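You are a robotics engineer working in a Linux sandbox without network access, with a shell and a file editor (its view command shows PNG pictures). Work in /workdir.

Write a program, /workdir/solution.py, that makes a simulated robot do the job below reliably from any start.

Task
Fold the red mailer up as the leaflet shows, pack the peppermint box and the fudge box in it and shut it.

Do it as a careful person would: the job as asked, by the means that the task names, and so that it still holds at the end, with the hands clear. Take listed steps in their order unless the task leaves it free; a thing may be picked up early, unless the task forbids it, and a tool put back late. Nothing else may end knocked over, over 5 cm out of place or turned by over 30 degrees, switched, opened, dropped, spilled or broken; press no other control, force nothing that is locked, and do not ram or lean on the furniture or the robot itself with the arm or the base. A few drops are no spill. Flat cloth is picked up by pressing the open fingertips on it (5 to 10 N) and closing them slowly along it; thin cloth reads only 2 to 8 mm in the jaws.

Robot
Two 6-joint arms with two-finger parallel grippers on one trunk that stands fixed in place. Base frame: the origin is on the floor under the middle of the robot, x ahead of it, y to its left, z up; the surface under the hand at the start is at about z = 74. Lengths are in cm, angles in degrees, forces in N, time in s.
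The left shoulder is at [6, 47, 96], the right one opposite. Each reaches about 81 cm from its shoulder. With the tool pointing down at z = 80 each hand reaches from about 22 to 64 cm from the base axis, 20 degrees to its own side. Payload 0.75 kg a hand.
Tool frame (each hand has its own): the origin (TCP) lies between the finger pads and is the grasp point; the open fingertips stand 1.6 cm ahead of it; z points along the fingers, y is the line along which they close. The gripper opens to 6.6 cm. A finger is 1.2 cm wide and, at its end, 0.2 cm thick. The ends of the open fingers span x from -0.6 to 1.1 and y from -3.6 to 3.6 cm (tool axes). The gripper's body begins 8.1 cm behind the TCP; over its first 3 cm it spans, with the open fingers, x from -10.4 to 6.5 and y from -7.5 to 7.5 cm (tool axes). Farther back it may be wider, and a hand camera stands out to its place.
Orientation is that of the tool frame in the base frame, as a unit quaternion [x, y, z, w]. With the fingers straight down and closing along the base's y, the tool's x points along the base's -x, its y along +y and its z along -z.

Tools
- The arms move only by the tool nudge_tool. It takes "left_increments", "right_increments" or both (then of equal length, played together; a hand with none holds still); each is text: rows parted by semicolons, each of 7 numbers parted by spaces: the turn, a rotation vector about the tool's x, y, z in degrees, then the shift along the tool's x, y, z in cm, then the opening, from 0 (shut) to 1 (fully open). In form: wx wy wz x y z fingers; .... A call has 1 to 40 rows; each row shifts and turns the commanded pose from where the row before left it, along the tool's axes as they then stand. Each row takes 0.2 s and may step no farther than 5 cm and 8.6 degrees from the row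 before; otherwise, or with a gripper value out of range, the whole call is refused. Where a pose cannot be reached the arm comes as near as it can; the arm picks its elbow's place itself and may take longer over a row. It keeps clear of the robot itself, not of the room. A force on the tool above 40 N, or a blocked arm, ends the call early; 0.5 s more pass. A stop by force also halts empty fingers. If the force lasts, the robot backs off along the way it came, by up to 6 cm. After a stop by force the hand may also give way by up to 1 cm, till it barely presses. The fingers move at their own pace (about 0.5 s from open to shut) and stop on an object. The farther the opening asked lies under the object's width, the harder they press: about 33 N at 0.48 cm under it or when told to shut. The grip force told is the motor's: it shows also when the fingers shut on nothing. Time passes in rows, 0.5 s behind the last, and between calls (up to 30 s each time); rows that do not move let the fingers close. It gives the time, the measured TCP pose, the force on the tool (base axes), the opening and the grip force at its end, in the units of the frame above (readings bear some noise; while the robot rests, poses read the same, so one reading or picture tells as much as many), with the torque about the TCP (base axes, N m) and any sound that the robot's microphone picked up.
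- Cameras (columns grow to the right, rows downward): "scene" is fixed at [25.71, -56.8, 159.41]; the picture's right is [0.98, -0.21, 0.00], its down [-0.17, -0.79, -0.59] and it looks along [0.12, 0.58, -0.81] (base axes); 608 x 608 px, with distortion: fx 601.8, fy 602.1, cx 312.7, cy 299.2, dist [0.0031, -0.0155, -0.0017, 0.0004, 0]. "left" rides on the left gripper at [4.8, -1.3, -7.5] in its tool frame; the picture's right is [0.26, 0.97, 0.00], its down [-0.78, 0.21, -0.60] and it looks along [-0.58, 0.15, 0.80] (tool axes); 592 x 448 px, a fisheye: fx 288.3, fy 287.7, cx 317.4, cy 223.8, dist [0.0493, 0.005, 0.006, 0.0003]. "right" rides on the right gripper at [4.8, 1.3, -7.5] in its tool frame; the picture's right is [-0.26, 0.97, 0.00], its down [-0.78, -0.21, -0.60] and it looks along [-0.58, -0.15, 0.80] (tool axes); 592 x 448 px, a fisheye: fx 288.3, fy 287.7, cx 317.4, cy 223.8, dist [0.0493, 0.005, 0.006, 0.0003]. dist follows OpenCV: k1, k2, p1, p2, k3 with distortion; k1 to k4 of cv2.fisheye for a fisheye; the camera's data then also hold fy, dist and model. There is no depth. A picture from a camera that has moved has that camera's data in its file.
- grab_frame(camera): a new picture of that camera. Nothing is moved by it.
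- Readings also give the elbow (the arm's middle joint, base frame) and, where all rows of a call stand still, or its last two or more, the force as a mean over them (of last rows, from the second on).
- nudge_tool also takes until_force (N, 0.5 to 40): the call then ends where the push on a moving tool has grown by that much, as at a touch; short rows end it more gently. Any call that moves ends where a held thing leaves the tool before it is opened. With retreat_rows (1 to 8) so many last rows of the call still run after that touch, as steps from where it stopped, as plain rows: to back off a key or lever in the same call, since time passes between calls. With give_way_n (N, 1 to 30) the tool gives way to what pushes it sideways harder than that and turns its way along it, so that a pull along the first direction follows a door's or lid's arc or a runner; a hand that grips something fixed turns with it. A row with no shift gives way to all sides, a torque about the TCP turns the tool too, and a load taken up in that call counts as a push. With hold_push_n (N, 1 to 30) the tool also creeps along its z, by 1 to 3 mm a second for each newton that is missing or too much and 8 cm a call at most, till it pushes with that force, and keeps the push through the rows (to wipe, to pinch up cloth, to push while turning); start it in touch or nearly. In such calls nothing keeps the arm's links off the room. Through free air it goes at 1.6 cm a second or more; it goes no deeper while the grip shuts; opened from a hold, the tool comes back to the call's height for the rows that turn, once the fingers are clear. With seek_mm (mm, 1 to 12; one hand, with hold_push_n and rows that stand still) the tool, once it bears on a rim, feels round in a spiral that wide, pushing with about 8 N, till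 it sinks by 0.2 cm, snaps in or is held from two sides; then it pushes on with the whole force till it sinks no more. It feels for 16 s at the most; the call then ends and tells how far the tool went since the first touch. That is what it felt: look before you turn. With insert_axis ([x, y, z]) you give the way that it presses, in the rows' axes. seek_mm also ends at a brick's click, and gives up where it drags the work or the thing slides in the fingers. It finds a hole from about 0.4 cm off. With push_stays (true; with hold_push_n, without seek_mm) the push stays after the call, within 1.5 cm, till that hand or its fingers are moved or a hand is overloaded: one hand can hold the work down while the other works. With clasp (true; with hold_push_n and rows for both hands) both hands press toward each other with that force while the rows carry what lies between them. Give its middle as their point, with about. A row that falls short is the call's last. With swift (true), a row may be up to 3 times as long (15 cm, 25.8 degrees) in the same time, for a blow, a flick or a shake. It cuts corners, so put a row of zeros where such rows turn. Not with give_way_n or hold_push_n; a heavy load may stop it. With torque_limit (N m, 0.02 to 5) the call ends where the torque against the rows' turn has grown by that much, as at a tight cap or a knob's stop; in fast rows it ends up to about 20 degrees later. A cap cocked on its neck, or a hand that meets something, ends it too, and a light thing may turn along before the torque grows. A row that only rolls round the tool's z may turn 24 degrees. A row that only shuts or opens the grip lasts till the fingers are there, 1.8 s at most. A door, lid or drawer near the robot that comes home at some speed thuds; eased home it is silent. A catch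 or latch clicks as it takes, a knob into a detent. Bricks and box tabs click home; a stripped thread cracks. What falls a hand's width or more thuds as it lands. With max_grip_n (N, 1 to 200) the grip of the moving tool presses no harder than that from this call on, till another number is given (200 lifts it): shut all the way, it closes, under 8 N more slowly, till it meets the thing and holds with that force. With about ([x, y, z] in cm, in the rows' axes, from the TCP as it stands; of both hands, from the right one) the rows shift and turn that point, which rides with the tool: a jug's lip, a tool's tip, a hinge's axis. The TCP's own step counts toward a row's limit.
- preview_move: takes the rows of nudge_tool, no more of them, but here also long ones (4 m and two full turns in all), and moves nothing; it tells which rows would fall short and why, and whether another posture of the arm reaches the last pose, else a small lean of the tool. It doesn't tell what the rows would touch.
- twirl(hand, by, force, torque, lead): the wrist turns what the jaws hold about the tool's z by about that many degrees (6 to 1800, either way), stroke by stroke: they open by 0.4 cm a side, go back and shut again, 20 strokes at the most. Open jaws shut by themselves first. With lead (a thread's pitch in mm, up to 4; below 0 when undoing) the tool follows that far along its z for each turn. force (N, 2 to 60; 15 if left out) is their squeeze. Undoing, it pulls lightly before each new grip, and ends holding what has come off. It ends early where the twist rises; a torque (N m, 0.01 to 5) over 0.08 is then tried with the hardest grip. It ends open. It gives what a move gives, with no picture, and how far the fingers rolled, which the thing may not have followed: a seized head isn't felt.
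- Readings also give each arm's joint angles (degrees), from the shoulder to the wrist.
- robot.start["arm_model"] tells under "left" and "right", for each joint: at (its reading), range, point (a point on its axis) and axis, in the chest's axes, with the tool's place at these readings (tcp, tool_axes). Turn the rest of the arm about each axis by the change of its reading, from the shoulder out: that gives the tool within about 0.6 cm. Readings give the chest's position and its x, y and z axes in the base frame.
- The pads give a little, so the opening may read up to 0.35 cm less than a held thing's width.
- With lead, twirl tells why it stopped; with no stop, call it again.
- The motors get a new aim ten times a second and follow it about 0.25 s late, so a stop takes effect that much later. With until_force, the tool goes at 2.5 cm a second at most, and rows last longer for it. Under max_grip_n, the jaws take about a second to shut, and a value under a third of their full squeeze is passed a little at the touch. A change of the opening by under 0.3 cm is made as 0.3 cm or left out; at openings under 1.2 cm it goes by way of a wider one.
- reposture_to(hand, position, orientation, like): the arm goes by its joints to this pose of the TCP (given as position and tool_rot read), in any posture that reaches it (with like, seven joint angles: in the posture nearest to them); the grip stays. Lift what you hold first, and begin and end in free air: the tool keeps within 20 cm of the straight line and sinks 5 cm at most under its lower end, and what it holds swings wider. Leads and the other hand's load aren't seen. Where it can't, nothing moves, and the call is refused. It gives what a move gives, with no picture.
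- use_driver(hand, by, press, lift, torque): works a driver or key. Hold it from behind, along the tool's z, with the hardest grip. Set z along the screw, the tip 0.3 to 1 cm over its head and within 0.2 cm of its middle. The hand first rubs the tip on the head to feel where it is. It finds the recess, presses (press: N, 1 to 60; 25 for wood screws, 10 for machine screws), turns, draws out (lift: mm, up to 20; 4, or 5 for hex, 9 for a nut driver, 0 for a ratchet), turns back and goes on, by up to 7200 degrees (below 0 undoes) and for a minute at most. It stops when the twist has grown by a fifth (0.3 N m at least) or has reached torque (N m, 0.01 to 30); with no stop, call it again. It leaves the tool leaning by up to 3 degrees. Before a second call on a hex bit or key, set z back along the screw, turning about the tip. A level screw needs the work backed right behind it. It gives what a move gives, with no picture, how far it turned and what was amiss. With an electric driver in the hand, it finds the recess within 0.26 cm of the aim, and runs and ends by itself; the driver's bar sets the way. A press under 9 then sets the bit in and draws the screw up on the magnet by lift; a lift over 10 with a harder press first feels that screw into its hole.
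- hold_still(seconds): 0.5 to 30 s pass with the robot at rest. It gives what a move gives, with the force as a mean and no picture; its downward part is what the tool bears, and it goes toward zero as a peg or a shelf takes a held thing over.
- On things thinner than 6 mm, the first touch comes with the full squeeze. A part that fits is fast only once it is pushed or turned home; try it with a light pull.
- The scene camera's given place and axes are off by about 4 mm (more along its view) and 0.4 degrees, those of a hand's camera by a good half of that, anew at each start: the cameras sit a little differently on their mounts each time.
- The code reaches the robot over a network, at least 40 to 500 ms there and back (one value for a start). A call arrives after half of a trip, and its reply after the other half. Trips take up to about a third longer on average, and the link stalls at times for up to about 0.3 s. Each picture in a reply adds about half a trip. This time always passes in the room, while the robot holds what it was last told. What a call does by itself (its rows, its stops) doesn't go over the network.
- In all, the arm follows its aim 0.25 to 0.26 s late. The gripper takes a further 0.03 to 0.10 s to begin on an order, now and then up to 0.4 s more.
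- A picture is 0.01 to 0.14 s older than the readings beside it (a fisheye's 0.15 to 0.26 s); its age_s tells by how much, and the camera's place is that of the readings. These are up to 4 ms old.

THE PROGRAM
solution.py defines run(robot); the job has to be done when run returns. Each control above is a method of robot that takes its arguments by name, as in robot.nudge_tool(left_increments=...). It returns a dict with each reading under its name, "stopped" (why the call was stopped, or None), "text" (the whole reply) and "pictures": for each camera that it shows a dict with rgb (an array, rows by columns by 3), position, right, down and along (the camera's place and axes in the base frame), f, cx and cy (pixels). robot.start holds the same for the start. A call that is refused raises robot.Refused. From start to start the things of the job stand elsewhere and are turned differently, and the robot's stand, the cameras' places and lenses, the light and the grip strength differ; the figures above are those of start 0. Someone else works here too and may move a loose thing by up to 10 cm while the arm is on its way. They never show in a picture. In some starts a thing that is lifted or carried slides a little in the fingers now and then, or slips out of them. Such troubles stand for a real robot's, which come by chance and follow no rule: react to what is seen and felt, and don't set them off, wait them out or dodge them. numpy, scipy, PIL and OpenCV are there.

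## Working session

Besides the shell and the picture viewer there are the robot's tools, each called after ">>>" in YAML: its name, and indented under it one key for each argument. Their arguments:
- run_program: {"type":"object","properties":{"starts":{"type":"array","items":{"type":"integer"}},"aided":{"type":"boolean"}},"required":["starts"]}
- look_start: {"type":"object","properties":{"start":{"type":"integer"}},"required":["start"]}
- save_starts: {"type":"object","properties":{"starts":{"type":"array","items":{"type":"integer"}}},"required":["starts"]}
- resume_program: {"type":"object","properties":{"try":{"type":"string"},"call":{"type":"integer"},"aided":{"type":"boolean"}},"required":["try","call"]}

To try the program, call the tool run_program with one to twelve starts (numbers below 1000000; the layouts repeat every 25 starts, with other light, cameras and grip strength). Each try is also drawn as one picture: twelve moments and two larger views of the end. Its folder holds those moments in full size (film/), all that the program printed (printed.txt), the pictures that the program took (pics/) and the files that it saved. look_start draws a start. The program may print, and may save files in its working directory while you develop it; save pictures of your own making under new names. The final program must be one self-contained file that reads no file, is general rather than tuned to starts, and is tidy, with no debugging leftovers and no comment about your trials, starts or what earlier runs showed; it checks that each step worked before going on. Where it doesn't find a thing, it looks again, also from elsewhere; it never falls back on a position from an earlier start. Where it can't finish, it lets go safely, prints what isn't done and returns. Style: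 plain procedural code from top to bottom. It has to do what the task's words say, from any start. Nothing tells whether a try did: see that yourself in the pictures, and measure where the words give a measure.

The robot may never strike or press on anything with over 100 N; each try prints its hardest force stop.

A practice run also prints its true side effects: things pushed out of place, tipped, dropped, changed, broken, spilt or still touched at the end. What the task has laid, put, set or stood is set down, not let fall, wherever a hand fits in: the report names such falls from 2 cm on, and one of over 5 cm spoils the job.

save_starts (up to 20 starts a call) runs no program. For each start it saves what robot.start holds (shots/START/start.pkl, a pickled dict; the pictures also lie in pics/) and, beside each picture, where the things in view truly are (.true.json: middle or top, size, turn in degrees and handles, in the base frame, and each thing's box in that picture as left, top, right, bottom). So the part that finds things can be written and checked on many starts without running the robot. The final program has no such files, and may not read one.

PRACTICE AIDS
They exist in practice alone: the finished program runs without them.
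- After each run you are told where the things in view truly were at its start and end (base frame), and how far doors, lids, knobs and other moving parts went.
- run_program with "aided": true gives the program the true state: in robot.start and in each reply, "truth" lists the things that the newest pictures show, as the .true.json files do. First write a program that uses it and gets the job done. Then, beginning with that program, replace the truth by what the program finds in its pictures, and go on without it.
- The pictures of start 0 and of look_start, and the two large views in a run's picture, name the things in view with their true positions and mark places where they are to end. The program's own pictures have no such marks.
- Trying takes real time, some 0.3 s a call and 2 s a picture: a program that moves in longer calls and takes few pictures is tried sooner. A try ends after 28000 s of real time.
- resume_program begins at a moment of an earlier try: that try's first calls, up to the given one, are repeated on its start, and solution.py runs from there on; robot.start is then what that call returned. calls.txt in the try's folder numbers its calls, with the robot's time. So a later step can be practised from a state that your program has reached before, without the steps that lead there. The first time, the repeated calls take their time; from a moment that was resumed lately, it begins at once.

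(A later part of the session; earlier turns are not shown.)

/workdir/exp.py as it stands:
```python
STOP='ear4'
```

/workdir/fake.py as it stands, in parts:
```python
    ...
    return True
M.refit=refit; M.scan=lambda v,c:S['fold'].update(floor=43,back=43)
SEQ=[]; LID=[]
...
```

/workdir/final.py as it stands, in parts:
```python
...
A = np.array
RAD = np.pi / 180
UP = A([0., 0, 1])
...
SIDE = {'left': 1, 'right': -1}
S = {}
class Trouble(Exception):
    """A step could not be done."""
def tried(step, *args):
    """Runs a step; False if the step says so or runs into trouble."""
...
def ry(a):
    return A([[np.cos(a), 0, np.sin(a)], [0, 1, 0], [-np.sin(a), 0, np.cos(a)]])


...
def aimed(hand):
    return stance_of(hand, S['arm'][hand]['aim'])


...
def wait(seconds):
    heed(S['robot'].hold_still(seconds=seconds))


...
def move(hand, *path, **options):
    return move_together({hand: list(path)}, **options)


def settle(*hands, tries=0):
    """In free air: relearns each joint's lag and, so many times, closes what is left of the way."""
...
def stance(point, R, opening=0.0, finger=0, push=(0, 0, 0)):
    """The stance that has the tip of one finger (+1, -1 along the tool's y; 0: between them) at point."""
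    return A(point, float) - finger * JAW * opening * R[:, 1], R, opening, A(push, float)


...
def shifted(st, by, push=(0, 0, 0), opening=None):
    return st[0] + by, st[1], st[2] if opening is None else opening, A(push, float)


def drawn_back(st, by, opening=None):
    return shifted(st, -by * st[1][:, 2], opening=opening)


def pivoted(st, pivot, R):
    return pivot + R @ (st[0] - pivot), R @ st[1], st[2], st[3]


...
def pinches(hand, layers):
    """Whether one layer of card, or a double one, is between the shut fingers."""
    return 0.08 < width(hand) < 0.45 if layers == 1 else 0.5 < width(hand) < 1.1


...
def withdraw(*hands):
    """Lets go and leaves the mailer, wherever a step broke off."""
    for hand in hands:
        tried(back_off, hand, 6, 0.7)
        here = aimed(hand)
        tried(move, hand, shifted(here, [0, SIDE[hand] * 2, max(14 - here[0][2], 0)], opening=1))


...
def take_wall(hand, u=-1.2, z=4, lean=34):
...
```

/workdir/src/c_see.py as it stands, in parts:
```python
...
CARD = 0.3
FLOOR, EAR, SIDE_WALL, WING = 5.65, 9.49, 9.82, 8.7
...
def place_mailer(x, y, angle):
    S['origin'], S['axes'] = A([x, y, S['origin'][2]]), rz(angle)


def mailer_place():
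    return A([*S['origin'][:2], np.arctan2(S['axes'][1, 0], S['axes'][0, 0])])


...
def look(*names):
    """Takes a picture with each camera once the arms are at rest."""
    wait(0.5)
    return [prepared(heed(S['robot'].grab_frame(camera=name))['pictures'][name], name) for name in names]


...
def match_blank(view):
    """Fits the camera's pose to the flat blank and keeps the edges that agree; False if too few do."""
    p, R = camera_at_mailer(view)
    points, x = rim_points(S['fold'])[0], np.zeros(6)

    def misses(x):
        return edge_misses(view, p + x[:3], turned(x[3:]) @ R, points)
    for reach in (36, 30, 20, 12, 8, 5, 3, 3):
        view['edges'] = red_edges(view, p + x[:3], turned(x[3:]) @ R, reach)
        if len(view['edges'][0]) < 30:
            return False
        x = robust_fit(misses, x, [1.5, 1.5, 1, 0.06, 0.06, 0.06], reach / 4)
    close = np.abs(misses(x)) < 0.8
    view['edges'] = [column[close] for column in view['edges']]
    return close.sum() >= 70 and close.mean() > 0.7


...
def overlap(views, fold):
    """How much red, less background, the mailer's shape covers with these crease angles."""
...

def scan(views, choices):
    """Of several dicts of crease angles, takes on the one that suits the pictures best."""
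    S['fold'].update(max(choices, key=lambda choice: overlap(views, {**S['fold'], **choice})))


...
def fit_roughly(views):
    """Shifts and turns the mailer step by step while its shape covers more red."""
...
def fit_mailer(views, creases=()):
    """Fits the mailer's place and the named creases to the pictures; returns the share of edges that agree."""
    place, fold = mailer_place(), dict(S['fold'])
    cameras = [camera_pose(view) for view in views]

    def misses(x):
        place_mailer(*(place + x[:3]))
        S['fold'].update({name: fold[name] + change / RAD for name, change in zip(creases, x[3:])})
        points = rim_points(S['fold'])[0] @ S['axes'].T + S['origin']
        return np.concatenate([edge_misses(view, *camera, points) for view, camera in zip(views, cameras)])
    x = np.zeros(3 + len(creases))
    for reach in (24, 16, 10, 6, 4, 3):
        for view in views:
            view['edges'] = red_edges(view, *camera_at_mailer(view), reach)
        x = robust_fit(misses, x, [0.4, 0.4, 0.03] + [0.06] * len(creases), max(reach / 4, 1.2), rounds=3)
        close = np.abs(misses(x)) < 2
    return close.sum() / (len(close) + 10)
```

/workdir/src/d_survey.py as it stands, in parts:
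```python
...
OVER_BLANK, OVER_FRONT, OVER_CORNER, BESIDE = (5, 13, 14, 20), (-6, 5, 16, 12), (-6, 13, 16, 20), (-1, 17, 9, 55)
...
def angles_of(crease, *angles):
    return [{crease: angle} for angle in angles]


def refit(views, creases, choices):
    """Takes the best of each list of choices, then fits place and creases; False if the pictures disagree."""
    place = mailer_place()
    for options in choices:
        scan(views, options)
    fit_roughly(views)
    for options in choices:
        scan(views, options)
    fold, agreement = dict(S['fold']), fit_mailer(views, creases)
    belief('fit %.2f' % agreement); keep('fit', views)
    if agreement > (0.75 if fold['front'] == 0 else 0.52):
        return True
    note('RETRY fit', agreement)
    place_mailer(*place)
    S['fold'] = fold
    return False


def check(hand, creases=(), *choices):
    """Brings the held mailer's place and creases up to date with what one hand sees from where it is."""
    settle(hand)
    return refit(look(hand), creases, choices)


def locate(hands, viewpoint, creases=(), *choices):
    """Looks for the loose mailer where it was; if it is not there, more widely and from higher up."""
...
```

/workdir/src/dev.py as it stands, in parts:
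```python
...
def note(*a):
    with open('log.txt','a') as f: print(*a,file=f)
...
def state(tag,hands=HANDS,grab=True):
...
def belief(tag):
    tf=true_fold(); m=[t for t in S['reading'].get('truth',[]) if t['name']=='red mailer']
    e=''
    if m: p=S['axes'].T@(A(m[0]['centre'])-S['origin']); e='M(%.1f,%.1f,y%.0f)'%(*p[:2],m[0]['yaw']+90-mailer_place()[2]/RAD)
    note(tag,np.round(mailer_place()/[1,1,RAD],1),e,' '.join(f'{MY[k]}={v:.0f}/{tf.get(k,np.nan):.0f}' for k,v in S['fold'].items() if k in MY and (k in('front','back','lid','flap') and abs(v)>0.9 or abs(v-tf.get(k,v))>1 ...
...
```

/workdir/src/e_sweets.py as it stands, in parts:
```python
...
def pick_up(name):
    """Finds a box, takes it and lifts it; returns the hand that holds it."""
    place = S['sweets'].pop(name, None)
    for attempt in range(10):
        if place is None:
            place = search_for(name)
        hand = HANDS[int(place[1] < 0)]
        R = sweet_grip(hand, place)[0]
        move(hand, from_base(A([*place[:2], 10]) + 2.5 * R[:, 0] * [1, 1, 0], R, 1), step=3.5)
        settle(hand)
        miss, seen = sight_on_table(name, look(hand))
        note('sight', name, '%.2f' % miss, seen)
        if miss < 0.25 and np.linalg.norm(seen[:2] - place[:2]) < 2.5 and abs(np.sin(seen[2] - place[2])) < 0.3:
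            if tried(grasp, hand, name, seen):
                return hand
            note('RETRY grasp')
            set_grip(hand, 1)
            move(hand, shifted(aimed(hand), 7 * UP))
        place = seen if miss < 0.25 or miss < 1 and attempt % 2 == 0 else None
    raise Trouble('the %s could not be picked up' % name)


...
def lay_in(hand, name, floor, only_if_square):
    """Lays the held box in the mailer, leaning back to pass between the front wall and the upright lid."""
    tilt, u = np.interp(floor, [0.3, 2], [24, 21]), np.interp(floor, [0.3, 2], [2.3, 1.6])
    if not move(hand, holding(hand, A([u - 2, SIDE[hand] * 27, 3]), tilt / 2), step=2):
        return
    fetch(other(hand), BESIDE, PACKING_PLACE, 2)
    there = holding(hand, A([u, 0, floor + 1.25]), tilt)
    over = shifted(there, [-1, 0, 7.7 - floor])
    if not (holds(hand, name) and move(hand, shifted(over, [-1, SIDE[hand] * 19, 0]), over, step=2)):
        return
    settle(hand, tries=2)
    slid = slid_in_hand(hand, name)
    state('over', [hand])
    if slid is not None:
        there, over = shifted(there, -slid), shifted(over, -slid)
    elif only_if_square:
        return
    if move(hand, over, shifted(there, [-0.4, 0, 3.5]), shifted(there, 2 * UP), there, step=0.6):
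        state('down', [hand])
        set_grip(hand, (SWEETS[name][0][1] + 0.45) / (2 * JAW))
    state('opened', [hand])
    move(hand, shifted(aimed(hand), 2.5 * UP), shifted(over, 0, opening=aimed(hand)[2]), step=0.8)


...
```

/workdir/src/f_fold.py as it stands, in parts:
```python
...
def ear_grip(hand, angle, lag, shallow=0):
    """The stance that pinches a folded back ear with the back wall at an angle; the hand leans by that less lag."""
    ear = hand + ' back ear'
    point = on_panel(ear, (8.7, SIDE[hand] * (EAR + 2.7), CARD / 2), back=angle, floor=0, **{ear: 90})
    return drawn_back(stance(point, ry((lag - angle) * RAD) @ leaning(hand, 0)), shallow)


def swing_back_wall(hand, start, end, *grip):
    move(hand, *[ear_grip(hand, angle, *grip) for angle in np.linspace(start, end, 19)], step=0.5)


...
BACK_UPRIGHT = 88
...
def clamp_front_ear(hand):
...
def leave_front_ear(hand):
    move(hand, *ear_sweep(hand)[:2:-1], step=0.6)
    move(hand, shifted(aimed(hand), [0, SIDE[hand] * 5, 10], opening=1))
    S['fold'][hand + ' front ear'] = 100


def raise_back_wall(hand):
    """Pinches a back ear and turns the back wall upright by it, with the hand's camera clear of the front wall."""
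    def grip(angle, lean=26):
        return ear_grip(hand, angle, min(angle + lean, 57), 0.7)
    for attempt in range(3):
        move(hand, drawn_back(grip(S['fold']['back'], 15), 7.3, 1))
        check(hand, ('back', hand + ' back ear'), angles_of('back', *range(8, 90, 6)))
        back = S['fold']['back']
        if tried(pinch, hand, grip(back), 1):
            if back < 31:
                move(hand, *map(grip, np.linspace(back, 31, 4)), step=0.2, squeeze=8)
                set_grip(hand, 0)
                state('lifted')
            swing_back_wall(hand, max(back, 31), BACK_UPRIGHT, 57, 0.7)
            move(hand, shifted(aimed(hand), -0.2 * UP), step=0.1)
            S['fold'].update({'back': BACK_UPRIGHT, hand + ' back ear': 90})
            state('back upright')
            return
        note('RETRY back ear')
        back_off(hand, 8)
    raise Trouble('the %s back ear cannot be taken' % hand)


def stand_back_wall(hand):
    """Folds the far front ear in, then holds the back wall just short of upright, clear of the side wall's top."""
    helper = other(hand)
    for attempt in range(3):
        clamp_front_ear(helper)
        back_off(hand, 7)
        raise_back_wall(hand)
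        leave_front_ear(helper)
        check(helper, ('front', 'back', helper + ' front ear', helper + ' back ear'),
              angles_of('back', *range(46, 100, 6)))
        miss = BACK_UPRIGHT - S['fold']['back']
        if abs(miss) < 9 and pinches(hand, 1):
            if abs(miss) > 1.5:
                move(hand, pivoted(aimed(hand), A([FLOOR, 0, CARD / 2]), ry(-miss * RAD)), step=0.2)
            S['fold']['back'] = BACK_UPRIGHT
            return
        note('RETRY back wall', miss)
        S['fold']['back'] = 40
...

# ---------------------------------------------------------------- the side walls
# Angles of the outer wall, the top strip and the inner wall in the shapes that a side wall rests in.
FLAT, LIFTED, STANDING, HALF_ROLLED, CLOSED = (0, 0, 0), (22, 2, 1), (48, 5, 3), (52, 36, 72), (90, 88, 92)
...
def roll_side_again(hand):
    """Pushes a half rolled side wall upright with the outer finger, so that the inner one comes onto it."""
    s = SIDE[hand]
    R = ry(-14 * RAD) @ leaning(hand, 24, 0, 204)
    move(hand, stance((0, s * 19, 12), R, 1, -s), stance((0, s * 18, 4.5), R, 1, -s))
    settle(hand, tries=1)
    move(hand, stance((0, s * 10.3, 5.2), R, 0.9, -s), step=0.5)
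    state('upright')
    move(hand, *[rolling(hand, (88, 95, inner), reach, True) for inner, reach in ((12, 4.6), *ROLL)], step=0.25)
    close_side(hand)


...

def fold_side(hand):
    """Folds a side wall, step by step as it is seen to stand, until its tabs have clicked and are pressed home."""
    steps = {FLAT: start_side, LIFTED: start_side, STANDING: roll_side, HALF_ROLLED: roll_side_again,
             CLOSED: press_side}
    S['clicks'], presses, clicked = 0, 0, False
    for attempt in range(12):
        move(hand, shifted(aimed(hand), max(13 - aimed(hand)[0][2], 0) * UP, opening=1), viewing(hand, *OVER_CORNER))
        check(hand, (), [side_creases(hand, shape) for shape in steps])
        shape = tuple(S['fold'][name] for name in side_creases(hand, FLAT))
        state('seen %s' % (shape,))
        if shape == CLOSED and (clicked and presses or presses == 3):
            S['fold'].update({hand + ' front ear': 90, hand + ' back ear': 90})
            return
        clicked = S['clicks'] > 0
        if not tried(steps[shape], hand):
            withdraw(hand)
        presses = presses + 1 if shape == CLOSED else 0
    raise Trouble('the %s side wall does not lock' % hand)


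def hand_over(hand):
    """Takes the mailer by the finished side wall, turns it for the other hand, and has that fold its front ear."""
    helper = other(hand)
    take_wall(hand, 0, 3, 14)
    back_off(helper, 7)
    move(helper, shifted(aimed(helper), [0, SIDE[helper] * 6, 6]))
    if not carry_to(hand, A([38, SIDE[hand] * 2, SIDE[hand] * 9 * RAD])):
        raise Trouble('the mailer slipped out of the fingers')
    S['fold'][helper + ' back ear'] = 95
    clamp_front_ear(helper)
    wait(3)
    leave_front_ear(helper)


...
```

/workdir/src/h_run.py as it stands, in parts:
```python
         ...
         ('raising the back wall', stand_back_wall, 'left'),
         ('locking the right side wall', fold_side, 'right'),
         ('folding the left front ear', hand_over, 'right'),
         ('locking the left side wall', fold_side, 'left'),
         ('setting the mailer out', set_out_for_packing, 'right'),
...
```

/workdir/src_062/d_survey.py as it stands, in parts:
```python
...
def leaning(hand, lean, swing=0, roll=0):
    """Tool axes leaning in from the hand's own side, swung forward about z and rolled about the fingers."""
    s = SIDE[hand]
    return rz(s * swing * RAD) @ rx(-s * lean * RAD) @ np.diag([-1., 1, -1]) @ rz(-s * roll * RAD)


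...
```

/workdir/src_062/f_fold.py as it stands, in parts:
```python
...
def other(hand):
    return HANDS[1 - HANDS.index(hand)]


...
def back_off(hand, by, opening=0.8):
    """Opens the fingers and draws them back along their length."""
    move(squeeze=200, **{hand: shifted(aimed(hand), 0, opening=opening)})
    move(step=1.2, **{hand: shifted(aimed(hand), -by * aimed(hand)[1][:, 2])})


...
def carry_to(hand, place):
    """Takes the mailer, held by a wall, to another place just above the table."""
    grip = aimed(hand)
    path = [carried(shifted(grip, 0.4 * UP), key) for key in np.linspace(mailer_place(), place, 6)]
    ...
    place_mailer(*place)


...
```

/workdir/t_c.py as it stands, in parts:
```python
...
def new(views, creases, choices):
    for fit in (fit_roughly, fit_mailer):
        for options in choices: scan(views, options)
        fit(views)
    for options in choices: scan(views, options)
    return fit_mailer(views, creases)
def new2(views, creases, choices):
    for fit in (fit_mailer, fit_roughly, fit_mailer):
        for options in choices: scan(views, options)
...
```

```bash
cd /workdir; cp -r src src_070; python3 - <<'E'
import re
def sub(path, old, new):
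    s=open(path).read(); assert s.count(old)==1,(path,old,s.count(old)); open(path,'w').write(s.replace(old,new))
sub('src/c_see.py','''to the pictures; returns the share of edges that agree."""''','''to the pictures; tells for each edge whether it agrees."""''')
sub('src/c_see.py','''    return close.sum() / (len(close) + 10)
''','''    return close
''')
sub('src/d_survey.py','''    for options in choices:
        scan(views, options)
    fit_roughly(views)
    for options in choices:
        scan(views, options)
    fold, agreement = dict(S['fold']), fit_mailer(views, creases)
''','''    for fit in (fit_roughly, fit_mailer):
        scan(views, *choices)
        fit(views)
    scan(views, *choices)
    fold, agreeing = dict(S['fold']), fit_mailer(views, creases)
    agreement = agreeing.sum() / (len(agreeing) + 10)
''')
sub('src/c_see.py','''def scan(views, choices):
    """Of several dicts of crease angles, takes on the one that suits the pictures best."""
    S['fold'].update(max(choices, key=lambda choice: overlap(views, {**S['fold'], **choice})))
''','''def scan(views, *choices):
    """From each list of dicts of crease angles, takes on the one that suits the pictures best."""
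    for options in choices:
        S['fold'].update(max(options, key=lambda option: overlap(views, {**S['fold'], **option})))
''')
s=open('src/f_fold.py').read()
a=s.index('def raise_back_wall'); b=s.index('# ---------------------------------------------------------------- the side walls')
s=s[:a]+'''def raise_back_wall(hand):
    """Turns the back wall upright by its ear, with the hand's camera clear of the front wall.

    A wall that lies too low for such a grip is first bent up and let go, so that it comes to rest higher."""
    def grip(lean):
        return min(S['fold']['back'] + lean, 57), 0.7
    for attempt in range(6):
        move(hand, drawn_back(ear_grip(hand, S['fold']['back'], *grip(15)), 7.3, 1))
        check(hand, ('back', hand + ' back ear'), angles_of('back', *range(8, 90, 6)))
        back = S['fold']['back']
        if tried(pinch, hand, ear_grip(hand, back, *grip(26)), 1):
            if back > 29 - 3 * attempt:
                swing_back_wall(hand, back, BACK_UPRIGHT, *grip(26))
                move(hand, shifted(aimed(hand), -0.2 * UP), step=0.1)
                S['fold'].update({'back': BACK_UPRIGHT, hand + ' back ear': 90})
                state('back upright')
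                return
            swing_back_wall(hand, back, back + 60, *grip(26))
            state('back bent')
            wait(15)
            swing_back_wall(hand, back + 60, 35, *grip(26))
            S['fold']['back'] = 32
        back_off(hand, 8)
    raise Trouble('the %s back ear cannot be taken' % hand)


def stand_back_wall(hand):
    """Folds the far front ear in, and raises the back wall while that ear is held."""
    helper = other(hand)
    clamp_front_ear(helper)
    back_off(hand, 7)
    raise_back_wall(hand)
    leave_front_ear(helper)
    check(helper, ('front', 'back', helper + ' front ear', helper + ' back ear'), angles_of('back', *range(46, 100, 6)))
    keep_back_wall(hand)


def fit_back_wall(views):
    """Takes on the back wall's angle that most edges agree with: upright, if that does about as well."""
    place, fits = mailer_place(), []
    for angle in range(BACK_UPRIGHT, 39, -12):
        place_mailer(*place)
        S['fold']['back'] = angle
        count = fit_mailer(views, ('back',)).sum() + 10 * (angle == BACK_UPRIGHT)
        fits.append((count, S['fold']['back'], *mailer_place()))
    _, S['fold']['back'], *place = max(fits)
    place_mailer(*place)


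def keep_back_wall(hand):
    """Keeps the held back wall just short of upright, clear of the side wall's top, as the other hand sees it."""
    for attempt in range(3):
        fit_back_wall(look(other(hand)))
        belief('back seen')
        miss = BACK_UPRIGHT - S['fold']['back']
        if pinches(hand, 1) and 22 < np.arcsin(aimed(hand)[1][0, 2]) / RAD + miss < 41:
            if abs(miss) > 2:
                move(hand, pivoted(aimed(hand), A([FLOOR, 0, CARD / 2]), ry(-miss * RAD)), step=0.2)
            S['fold']['back'] = BACK_UPRIGHT
            return
        note('RETRY back wall', miss)
        back_off(hand, 8)
        S['fold']['back'] = 40
        raise_back_wall(hand)
    raise Trouble('the back wall does not stand')


'''+s[b:]
open('src/f_fold.py','w').write(s)
sub('src/f_fold.py','''    R = ry(-14 * RAD) @ leaning(hand, 24, 0, 204)
    move(hand, stance((0, s * 19, 12), R, 1, -s), stance((0, s * 18, 4.5), R, 1, -s))
    settle(hand, tries=1)
    move(hand, stance((0, s * 10.3, 5.2), R, 0.9, -s), step=0.5)
''','''    outside, inside = (ry(-14 * RAD) @ leaning(hand, 24, 0, roll) for roll in (218, 204))
    move(hand, stance((0, s * 19, 12), outside, 1, -s), stance((0, s * 18, 4.5), outside, 1, -s))
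    settle(hand, tries=1)
    move(hand, stance((0, s * 10.3, 5.2), inside, 0.9, -s), step=0.5)
''')
sub('src/f_fold.py','''def fold_side(hand):
    """Folds a side wall, step by step as it is seen to stand, until its tabs have clicked and are pressed home."""
''','''def fold_side(hand, keep_hold):
    """Folds a side wall, step by step as it is seen to stand, until its tabs have clicked and are pressed home."""
''')
sub('src/f_fold.py','''        clicked = S['clicks'] > 0
        if not tried''','''        if shape != CLOSED:
            keep_hold(other(hand))
        clicked = S['clicks'] > 0
        if not tried''')
sub('src/f_fold.py','''    for attempt in range(12):
        move(hand, shifted(aimed(hand), max(13''','''    for attempt in range(10):
        move(hand, shifted(aimed(hand), max(13''')
sub('src/f_fold.py','''def hand_over(hand):''','''def keep_side_wall(hand):
    if not pinches(hand, 2):
        note('RETRY side hold')
        withdraw(hand)
        locate([hand], OVER_CORNER)
        take_wall(hand, 0, 3, 14)


def hand_over(hand):''')
sub('src/f_fold.py','''    if not carry_to(hand, A([38, SIDE[hand] * 2, SIDE[hand] * 9 * RAD])):
        raise Trouble('the mailer slipped out of the fingers')
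''','''    carry_to(hand, A([38, SIDE[hand] * 2, SIDE[hand] * 9 * RAD]))
    keep_side_wall(hand)
''')
sub('src/h_run.py',"fold_side, 'right')","fold_side, 'right', keep_back_wall)")
sub('src/h_run.py',"fold_side, 'left')","fold_side, 'left', keep_side_wall)")
sub('src/e_sweets.py',"np.interp(floor, [0.3, 2], [24, 21])","np.interp(floor, [0.3, 2], [21.5, 19])")
sub('src/e_sweets.py',"A([u, 0, floor + 1.25])","A([u, 0, floor + 1.1])")
sub('src/e_sweets.py',"[-1, 0, 7.7 - floor]","[-1, 0, 7.8 - floor]")
sub('fake.py',"M.refit=refit; M.scan=lambda v,c:S['fold'].update(floor=43,back=43)","M.refit=refit; M.scan=lambda v,c:S['fold'].update(floor=43,back=43); M.fit_back_wall=lambda v:S['fold'].update(back=85)")
E
grep -n "fit_mailer\|scan(" src/*.py; echo "STOP=None" > exp.py; ./mk.sh exp.py; python3 fake.py back side1 side2 pack1 pack2 2>&1 | cut -c1-200
```

```text
src/c_see.py:260:def scan(views, *choices):
src/c_see.py:297:def fit_mailer(views, creases=()):
src/d_survey.py:46:    for fit in (fit_roughly, fit_mailer):
src/d_survey.py:47:        scan(views, *choices)
src/d_survey.py:49:    scan(views, *choices)
src/d_survey.py:50:    fold, agreeing = dict(S['fold']), fit_mailer(views, creases)
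src/f_fold.py:106:        scan(look(hand), [{'floor': tip, 'back': tip} for tip in range(26, 58)])
src/f_fold.py:248:        count = fit_mailer(views, ('back',)).sum() + 10 * (angle == BACK_UPRIGHT)
sweets  t=   0  apart 0.0 
layout  t=  20  l: lo[10  2 28 -6] hi[41 48 83 50] jump4 plat11.2 r: lo[12  2 30 -5] hi[50 45 90 50] jump3 plat13.0 apart 11.6 tried
ear1    t=  79  l: lo[ 22   6  36 -37] hi[48 79 60 43] jump4 plat14.0 r: lo[12 20 34 24] hi[ 40  28  49 124] jump5 plat13.1 apart 2.7 lay_ear_over
ear2    t= 138  l: lo[22 17 43 35] hi[ 51  21  57 131] jump5 plat13.8 r: lo[ 12   7  32 -50] hi[38 84 52 39] jump4 plat13.4 apart 2.5 lay_ear_over
front   t= 308  l: lo[ 22 -31  17 -50] hi[ 63  48  97 128] jump5 plat2.4 r: lo[ 14 -86  36  20] hi[ 57  21 104 148] jump5 plat1.6 apart 3.9 swing_back_wall
back    t= 387  l: lo[ 18 -51  21 -40] hi[ 55  22  96 111] jump4 plat4.3 r: lo[ 9 13 27 24] hi[33 63 89 92] jump4 plat3.4 apart 3.6 sweep_and_clamp
     ('right', 'set_grip') -0.0 [-5.5 -6.5  3. ] F -0.1(f-1 d4.5); rfe -0.0(f-1 d4.8); q[48, 33, 105, 48, 32, 89]
     ('left', 'pinch') 0.0 [7.1 9.5 4.7] L 0.2(big d10.0); T -0.0(big d10.6); lbe -0.1(f-1 d1.8); lw 0.6(big d10.0); q[37, 52, 60, 18, 86, 42]
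     ('left', 'swing_back_wall') 0.1 [7.  9.5 4.7] L 0.4(big d10.0); T 0.1(big d10.0); lbe -0.1(f-1 d2.0); q[37, 51, 62, 17, 84, 43]
side1   t= 555  l: lo[ 26 -61  40  45] hi[ 46  13  86 124] jump3 plat3.3 r: lo[  10  -26   25 -147] hi[ 40  72  58 157] jump5 plat6.5 apart 2.2 roll_side_again
     ('right', 'roll_side') -0.1 [ 0.  -9.9  1.8] ro -0.1(f+1 d3.5); rt -0.1(f+1 d4.0); ri -0.1(f+1 d6.2); q[55, 39, 90, -15, 42, -124]
     ('right', 'close_side') -0.1 [ 0.  -9.5  1.2] floor 0.8(f+1 d0.0); rfe -0.1(f-1 d5.8); rbe -0.1(f-1 d3.5); ro 0.5(f+1 d0.0); ri -0.1(f-1 d7.8); q[56, 40, 90, -15, 42, -124]
     ('right', 'set_grip') -0.1 [ 0.  -9.5  1.2] floor 0.8(f-1 d0.0); rfe 0.6(f-1 d3.8); rbe 0.6(f-1 d3.5); ro -0.1(f+1 d3.2); rt 0.1(f+1 d5.2); ri -0.1(f-1 d7.8); q[56, 40, 90, -15, 42, -124]
     ('left', 'pinch') 0.0 [6.5 9.5 4.8] L 0.2(big d10.0); T -0.0(big d10.6); lbe -0.1(f+1 d2.0); lw 0.6(big d10.0); q[39, 46, 69, 13, 76, 45]
     ('left', 'swing_back_wall') 0.5 [6.2 9.5 4.9] L 0.6(big d10.0); T 0.5(big d10.0); lbe -0.1(f+1 d2.0); q[40, 44, 72, 11, 73, 46]
     ('right', 'roll_side_again') -0.1 [-0.  -8.2  2.1] ro 0.5(f+1 d0.0); ri -0.1(f+1 d5.8); q[57, 40, 87, -15, 44, -124]
ear4    t= 594  l: lo[  9 -51  28  72] hi[ 35  61  54 111] jump5 plat4.7 r: lo[  12  -18   44 -126] hi[38 17 52 31] jump5 plat5.9 apart 4.0 back_off
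side2   t= 738  l: lo[  12  -25   26 -146] hi[ 42  70  59 155] jump5 plat8.2 r: lo[  31  -18   37 -104] hi[  34  -17   44 -103] jump4 plat5.7 apart 2.1 roll_side_again
     ('right', 'start_side') 0.0 [ 0.  -9.5  3. ] rfe -0.1(f+1 d3.2); rbe -0.1(f+1 d1.8); ro -0.1(f+1 d4.0); rt -0.1(f+1 d4.0); ri -0.1(f-1 d4.0); q[55, 34, 97, -18, 44, -103]
     ('left', 'roll_side') -0.1 [ 0.  10.2  1.5] lo -0.1(f-1 d3.8); lt -0.1(f-1 d4.5); li -0.1(rail d9.7); q[53, 40, 88, -14, 43, -126]
     ('left', 'close_side') -0.1 [0.  9.5 1.2] floor 0.8(f+1 d0.0); lfe -0.1(f+1 d5.8); lbe -0.1(f+1 d3.5); lo 0.5(f-1 d0.0); li -0.1(f+1 d7.8); q[54, 41, 86, -14, 43, -125]
     ('left', 'roll_side_again') -0.1 [0.  8.2 2.1] lo 0.5(f-1 d0.0); li -0.1(f-1 d5.8); q[55, 42, 83, -14, 46, -125]
     ('left', 'set_grip') -0.1 [0.  9.5 1.2] floor 0.8(f+1 d0.0); lfe 0.6(f+1 d3.8); lo -0.1(f-1 d3.2); lt 0.1(f-1 d5.2); li -0.1(f+1 d7.8); q[54, 41, 86, -14, 43, -125]
setout  t= 752  l: lo[-17   0  50  29] hi[13 18 69 35] jump1 plat10.9 r: lo[ -17  -18   45 -120] hi[38  0 69 29] jump5 plat5.9 apart 10.3 stand_by
pack1   t= 795  l: lo[-17 -26  31 -47] hi[ 53   8  69 102] jump5 plat10.8 r: lo[-17   0  50 -48] hi[26 85 69 29] jump4 plat10.9 apart 4.6 set_grip
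     ('left', 'lay_in') 0.6 [2.2 0.  2.3] L 0.4(rail d9.7); q[59, 53, 63, -23, 55, -19]
     ('left', 'set_grip') 0.6 [2.2 0.  1.8] floor 0.4(f-1 d0.0); F 0.6(f-1 d7.2); B 0.8(f+1 d0.0); L 0.4(rail d9.7); table 0.7(f-1 d0.0); q[59, 53, 63, -23, 55, -19]
pack2   t= 836  l: lo[-17   0  50 -48] hi[26 85 69 29] jump4 plat10.9 r: lo[-17 -22  32 -88] hi[52  8 69 51] jump5 plat10.7 apart 5.0 lay_in
     ('right', 'set_grip') 0.6 [1.5 0.  3.5] F 0.6(f+1 d5.5); L 0.6(rail d9.7); q[59, 52, 62, -19, 58, -22]
flap    t= 903  l: lo[ -16    1   28 -109] hi[ 45 150  85 126] jump5 plat4.5 r: lo[-15 -52  39 -82] hi[34 -2 68 24] jump4 plat3.2 apart 3.4 push_front_wall
wings   t= 961  l: lo[ 14  68  48 -41] hi[ 40 129  63  65] jump4 plat12.2 r: lo[ 10 -52  39 -83] hi[40 81 63 65] jump4 plat3.2 apart 10.7 sweep_and_clamp
shut    t=1184  l: lo[  2 -97  18 -82] hi[46 88 87 56] jump5 plat2.1 r: lo[ 23  74  49 -51] hi[24 88 58 53] jump5 plat13.1 apart 13.0 press_lid
RETRY back wall 3
```

>>> run_program:
  starts: [9,17,19,6,7,8,24,30,35,37,43,46]
  aided: true

```text
start 9: the program ran to its end; ended at 1304 s after 647 calls; force stops 0; side effects: none; picture: runs/071_start9/film.png
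truly, at the start (base frame, cm): red mailer middle [31.9, 6.9, 74.1], turned -83.0 degrees; peppermint box middle [38.8, 36.2, 74.8], turned 104.0 degrees; red mailer inside top [32.3, 6.9, 74.3], turned -83.0 degrees; fudge box middle [29.4, -35.4, 74.9], turned -71.0 degrees; red mailer right inner wall middle [34.3, -12.9, 74.1], turned to 0.0 degrees (shut 90.0, open 0.0); red mailer right wall top middle [33.9, -9.5, 74.1], turned to 0.0 degrees (shut 90.0, open 0.0); red mailer right back ear middle [41.9, -4.0, 74.1], turned to 0.0 degrees (shut 90.0, open 0.0); red mailer right outer wall middle [33.5, -6.1, 74.1], turned to -0.0 degrees (shut 90.0, open 0.0); red mailer right lid wing middle [50.6, -2.0, 74.1], turned to 0.0 degrees (shut 90.0, open 0.0); red mailer right front ear middle [24.7, -6.1, 74.1], turned to -0.0 degrees (shut 90.0, open 0.0); red mailer left back ear middle [39.1, 19.8, 74.1], turned to 0.0 degrees (shut 90.0, open 0.0); red mailer back wall middle [40.7, 7.9, 74.1], turned to -0.0 degrees (shut 90.0, open 0.0); red mailer left inner wall middle [29.6, 26.6, 74.1], turned to 0.0 degrees (shut 90.0, open 0.0); red mailer left wall top middle [30.0, 23.2, 74.1], turned to 0.0 degrees (shut 90.0, open 0.0); red mailer left lid wing middle [48.0, 19.9, 74.1], turned to 0.0 degrees (shut 90.0, open 0.0); red mailer left outer wall middle [30.4, 19.8, 74.1], turned to -0.0 degrees (shut 90.0, open 0.0)
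truly, at the end (base frame, cm): red mailer right wall top middle [38.5, -10.3, 80.5], turned to 85.0 degrees (shut 90.0, open 0.0); red mailer right outer wall middle [38.5, -10.7, 77.3], turned to 89.6 degrees (shut 90.0, open 0.0); red mailer right inner wall middle [38.5, -10.0, 77.4], turned to 94.4 degrees (shut 90.0, open 0.0); red mailer right lid wing middle [38.7, -9.2, 77.9], turned to 99.5 degrees (shut 90.0, open 0.0); red mailer left wall top middle [39.7, 8.7, 80.5], turned to 84.4 degrees (shut 90.0, open 0.0); red mailer left outer wall middle [39.7, 9.0, 77.3], turned to 89.6 degrees (shut 90.0, open 0.0); red mailer left inner wall middle [39.6, 8.3, 77.4], turned to 94.9 degrees (shut 90.0, open 0.0); red mailer lid middle [39.1, -0.8, 80.2], turned to 91.5 degrees (shut 90.0, open 0.0); red mailer front wall middle [33.4, -0.5, 77.3], turned to 89.5 degrees (shut 90.0, open 0.0); red mailer tuck flap middle [33.7, -0.5, 77.2], turned to 88.1 degrees (shut 90.0, open 0.0); red mailer back wall middle [44.7, -1.2, 77.3], turned to 90.9 degrees (shut 90.0, open 0.0)
truly, parts that move: red mailer right inner wall turns from 90 (shut) to 0 (open) degrees: 0 at the start, 0 to 107.1 on the way, 94.4 at the end; red mailer right wall top turns from 90 (shut) to 0 (open) degrees: 0 at the start, 0 to 87.8 on the way, 85 at the end; red mailer right back ear turns from 90 (shut) to 0 (open) degrees: 0 at the start, -0.2 to 172 on the way, 89.7 at the end; red mailer right outer wall turns from 90 (shut) to 0 (open) degrees: -0 at the start, -0 to 90.6 on the way, 89.6 at the end; red mailer right lid wing turns from 90 (shut) to 0 (open) degrees: 0 at the start, 0 to 172 on the way, 99.5 at the end; red mailer right front ear turns from 90 (shut) to 0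 (open) degrees: -0 at the start, -20.1 to 172 on the way, 89.8 at the end; red mailer left back ear turns from 90 (shut) to 0 (open) degrees: 0 at the start, 0 to 172 on the way, 89.5 at the end; red mailer back wall turns from 90 (shut) to 0 (open) degrees: -0 at the start, -0.1 to 91.2 on the way, 90.9 at the end

start 17: the program ran to its end; ended at 1151 s after 565 calls; force stops 0; side effects: none; picture: runs/071_start17/film.png
truly, at the start (base frame, cm): red mailer middle [32.5, -5.6, 74.1], turned -109.0 degrees; peppermint box middle [37.2, 38.3, 74.8], turned 143.0 degrees; red mailer inside top [32.9, -5.8, 74.3], turned -109.0 degrees; fudge box middle [34.6, -39.0, 74.9], turned 150.0 degrees; red mailer right back ear middle [36.7, -19.8, 74.1], turned to 0.0 degrees (shut 90.0, open 0.0); red mailer right outer wall middle [28.1, -17.9, 74.1], turned to -0.0 degrees (shut 90.0, open 0.0); red mailer right wall top middle [27.0, -21.2, 74.1], turned to 0.0 degrees (shut 90.0, open 0.0); red mailer right lid wing middle [45.3, -21.9, 74.1], turned to 0.0 degrees (shut 90.0, open 0.0); red mailer right inner wall middle [25.8, -24.4, 74.1], turned to 0.0 degrees (shut 90.0, open 0.0); red mailer left wall top middle [38.0, 9.9, 74.1], turned to 0.0 degrees (shut 90.0, open 0.0); red mailer left inner wall middle [39.1, 13.1, 74.1], turned to 0.0 degrees (shut 90.0, open 0.0); red mailer left outer wall middle [36.8, 6.6, 74.1], turned to -0.0 degrees (shut 90.0, open 0.0); red mailer left front ear middle [28.3, 8.6, 74.1], turned to -0.0 degrees (shut 90.0, open 0.0); red mailer back wall middle [40.8, -8.6, 74.1], turned to -0.0 degrees (shut 90.0, open 0.0); red mailer lid middle [48.9, -11.4, 74.1], turned to -0.0 degrees (shut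 90.0, open 0.0); red mailer right front ear middle [20.3, -14.1, 74.1], turned to -0.0 degrees (shut 90.0, open 0.0)
truly, at the end (base frame, cm): red mailer left wall top middle [38.4, 9.4, 80.5], turned to 87.7 degrees (shut 90.0, open 0.0); red mailer right wall top middle [38.3, -9.7, 80.5], turned to 83.5 degrees (shut 90.0, open 0.0); red mailer left outer wall middle [38.4, 9.7, 77.3], turned to 89.6 degrees (shut 90.0, open 0.0); red mailer right outer wall middle [38.3, -10.0, 77.3], turned to 89.6 degrees (shut 90.0, open 0.0); red mailer left inner wall middle [38.4, 9.0, 77.4], turned to 91.7 degrees (shut 90.0, open 0.0); red mailer right inner wall middle [38.3, -9.3, 77.4], turned to 95.8 degrees (shut 90.0, open 0.0); red mailer right lid wing middle [38.4, -8.5, 77.9], turned to 99.4 degrees (shut 90.0, open 0.0); red mailer left lid wing middle [38.5, 8.0, 78.0], turned to 103.1 degrees (shut 90.0, open 0.0); red mailer lid middle [38.4, -0.1, 80.2], turned to 91.5 degrees (shut 90.0, open 0.0); red mailer front wall middle [32.6, -0.1, 77.3], turned to 89.5 degrees (shut 90.0, open 0.0); red mailer tuck flap middle [32.9, -0.1, 77.2], turned to 88.1 degrees (shut 90.0, open 0.0); red mailer back wall middle [43.9, -0.2, 77.3], turned to 90.9 degrees (shut 90.0, open 0.0)
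truly, parts that move: red mailer right back ear turns from 90 (shut) to 0 (open) degrees: 0 at the start, -0.1 to 172 on the way, 89.6 at the end; red mailer right outer wall turns from 90 (shut) to 0 (open) degrees: -0 at the start, -0 to 90.5 on the way, 89.6 at the end; red mailer right wall top turns from 90 (shut) to 0 (open) degrees: 0 at the start, 0 to 92.6 on the way, 83.5 at the end; red mailer right lid wing turns from 90 (shut) to 0 (open) degrees: 0 at the start, 0 to 172 on the way, 99.4 at the end; red mailer right inner wall turns from 90 (shut) to 0 (open) degrees: 0 at the start, 0 to 109.7 on the way, 95.8 at the end; red mailer left wall top turns from 90 (shut) to 0 (open) degrees: 0 at the start, 0 to 98.9 on the way, 87.7 at the end; red mailer left inner wall turns from 90 (shut) to 0 (open) degrees: 0 at the start, 0 to 109.2 on the way, 91.7 at the end; red mailer left outer wall turns from 90 (shut) to 0 (open) degrees: -0 at the start, -0 to 90.5 on the way, 89.6 at the end

start 19: the program ran to its end; ended at 1221 s after 631 calls; force stops 0; side effects: none; picture: runs/071_start19/film.png
truly, at the start (base frame, cm): red mailer middle [31.6, 7.1, 74.1], turned -109.0 degrees; peppermint box middle [38.3, 47.4, 74.8], turned -6.0 degrees; red mailer inside top [31.9, 7.0, 74.3], turned -109.0 degrees; fudge box middle [43.9, -38.4, 74.9], turned 65.0 degrees; red mailer left wall top middle [36.9, 22.7, 74.1], turned to 0.0 degrees (shut 90.0, open 0.0); red mailer left outer wall middle [35.8, 19.4, 74.1], turned to -0.0 degrees (shut 90.0, open 0.0); red mailer left inner wall middle [38.1, 26.0, 74.1], turned to 0.0 degrees (shut 90.0, open 0.0); red mailer left front ear middle [27.3, 21.3, 74.1], turned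 to -0.0 degrees (shut 90.0, open 0.0); red mailer left back ear middle [43.7, 15.7, 74.1], turned to 0.0 degrees (shut 90.0, open 0.0); red mailer right outer wall middle [27.3, -5.1, 74.1], turned to -0.0 degrees (shut 90.0, open 0.0); red mailer right wall top middle [26.2, -8.4, 74.1], turned to 0.0 degrees (shut 90.0, open 0.0); red mailer right inner wall middle [25.1, -11.7, 74.1], turned to 0.0 degrees (shut 90.0, open 0.0); red mailer right back ear middle [35.8, -7.0, 74.1], turned to 0.0 degrees (shut 90.0, open 0.0); red mailer right front ear middle [19.5, -1.4, 74.1], turned to -0.0 degrees (shut 90.0, open 0.0); red mailer front wall middle [23.3, 10.0, 74.1], turned to 0.0 degrees (shut 90.0, open 0.0); red mailer back wall middle [39.9, 4.3, 74.1], turned to -0.0 degrees (shut 90.0, open 0.0)
truly, at the end (base frame, cm): red mailer middle [49.6, 32.2, 74.1], turned -80.0 degrees; peppermint box middle [51.8, 32.4, 75.1], turned -79.0 degrees; fudge box middle [51.2, 32.3, 76.9], turned 100.0 degrees; red mailer tuck flap middle [43.6, 31.2, 86.5], turned to 45.7 degrees (shut 90.0, open 0.0); red mailer front wall middle [44.0, 31.2, 77.3], turned to 89.7 degrees (shut 90.0, open 0.0); red mailer left lid wing middle [47.9, 40.2, 81.9], turned to 102.8 degrees (shut 90.0, open 0.0); red mailer lid middle [50.7, 32.4, 83.7], turned to 52.3 degrees (shut 90.0, open 0.0); red mailer left wall top middle [47.9, 41.6, 80.5], turned to 90.2 degrees (shut 90.0, open 0.0); red mailer left inner wall middle [48.0, 41.2, 77.4], turned to 89.2 degrees (shut 90.0, open 0.0); red mailer left outer wall middle [47.9, 41.9, 77.3], turned to 89.6 degrees (shut 90.0, open 0.0); red mailer right lid wing middle [50.8, 24.0, 81.9], turned to 99.7 degrees (shut 90.0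, open 0.0); red mailer right wall top middle [51.3, 22.9, 80.4], turned to 90.8 degrees (shut 90.0, open 0.0); red mailer right outer wall middle [51.3, 22.5, 77.3], turned to 89.6 degrees (shut 90.0, open 0.0); red mailer back wall middle [55.1, 33.2, 77.3], turned to 91.1 degrees (shut 90.0, open 0.0)
truly, parts that move: red mailer left wall top turns from 90 (shut) to 0 (open) degrees: 0 at the start, 0 to 99 on the way, 90.2 at the end; red mailer left outer wall turns from 90 (shut) to 0 (open) degrees: -0 at the start, -0 to 90.5 on the way, 89.6 at the end; red mailer left inner wall turns from 90 (shut) to 0 (open) degrees: 0 at the start, 0 to 109.3 on the way, 89.2 at the end; red mailer left front ear turns from 90 (shut) to 0 (open) degrees: -0 at the start, -22.9 to 172 on the way, 89.5 at the end; red mailer left back ear turns from 90 (shut) to 0 (open) degrees: 0 at the start, -0.1 to 172 on the way, 89.5 at the end; red mailer right outer wall turns from 90 (shut) to 0 (open) degrees: -0 at the start, -0 to 90.5 on the way, 89.6 at the end; red mailer right wall top turns from 90 (shut) to 0 (open) degrees: 0 at the start, 0 to 94.1 on the way, 90.8 at the end; red mailer right inner wall turns from 90 (shut) to 0 (open) degrees: 0 at the start, 0 to 109.3 on the way, 88.6 at the end
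Hindered: a place is out of reach of the right hand.
Hindered: the left arm cannot take the posture needed.
Hindered: a place is out of reach of the right hand.
Hindered: a place is out of reach of the right hand.
Hindered: the left arm cannot take the posture needed.
Hindered: a place is out of reach of the right hand.
Hindered: the left arm cannot take the posture needed.
Hindered: a place is out of reach of the right hand.
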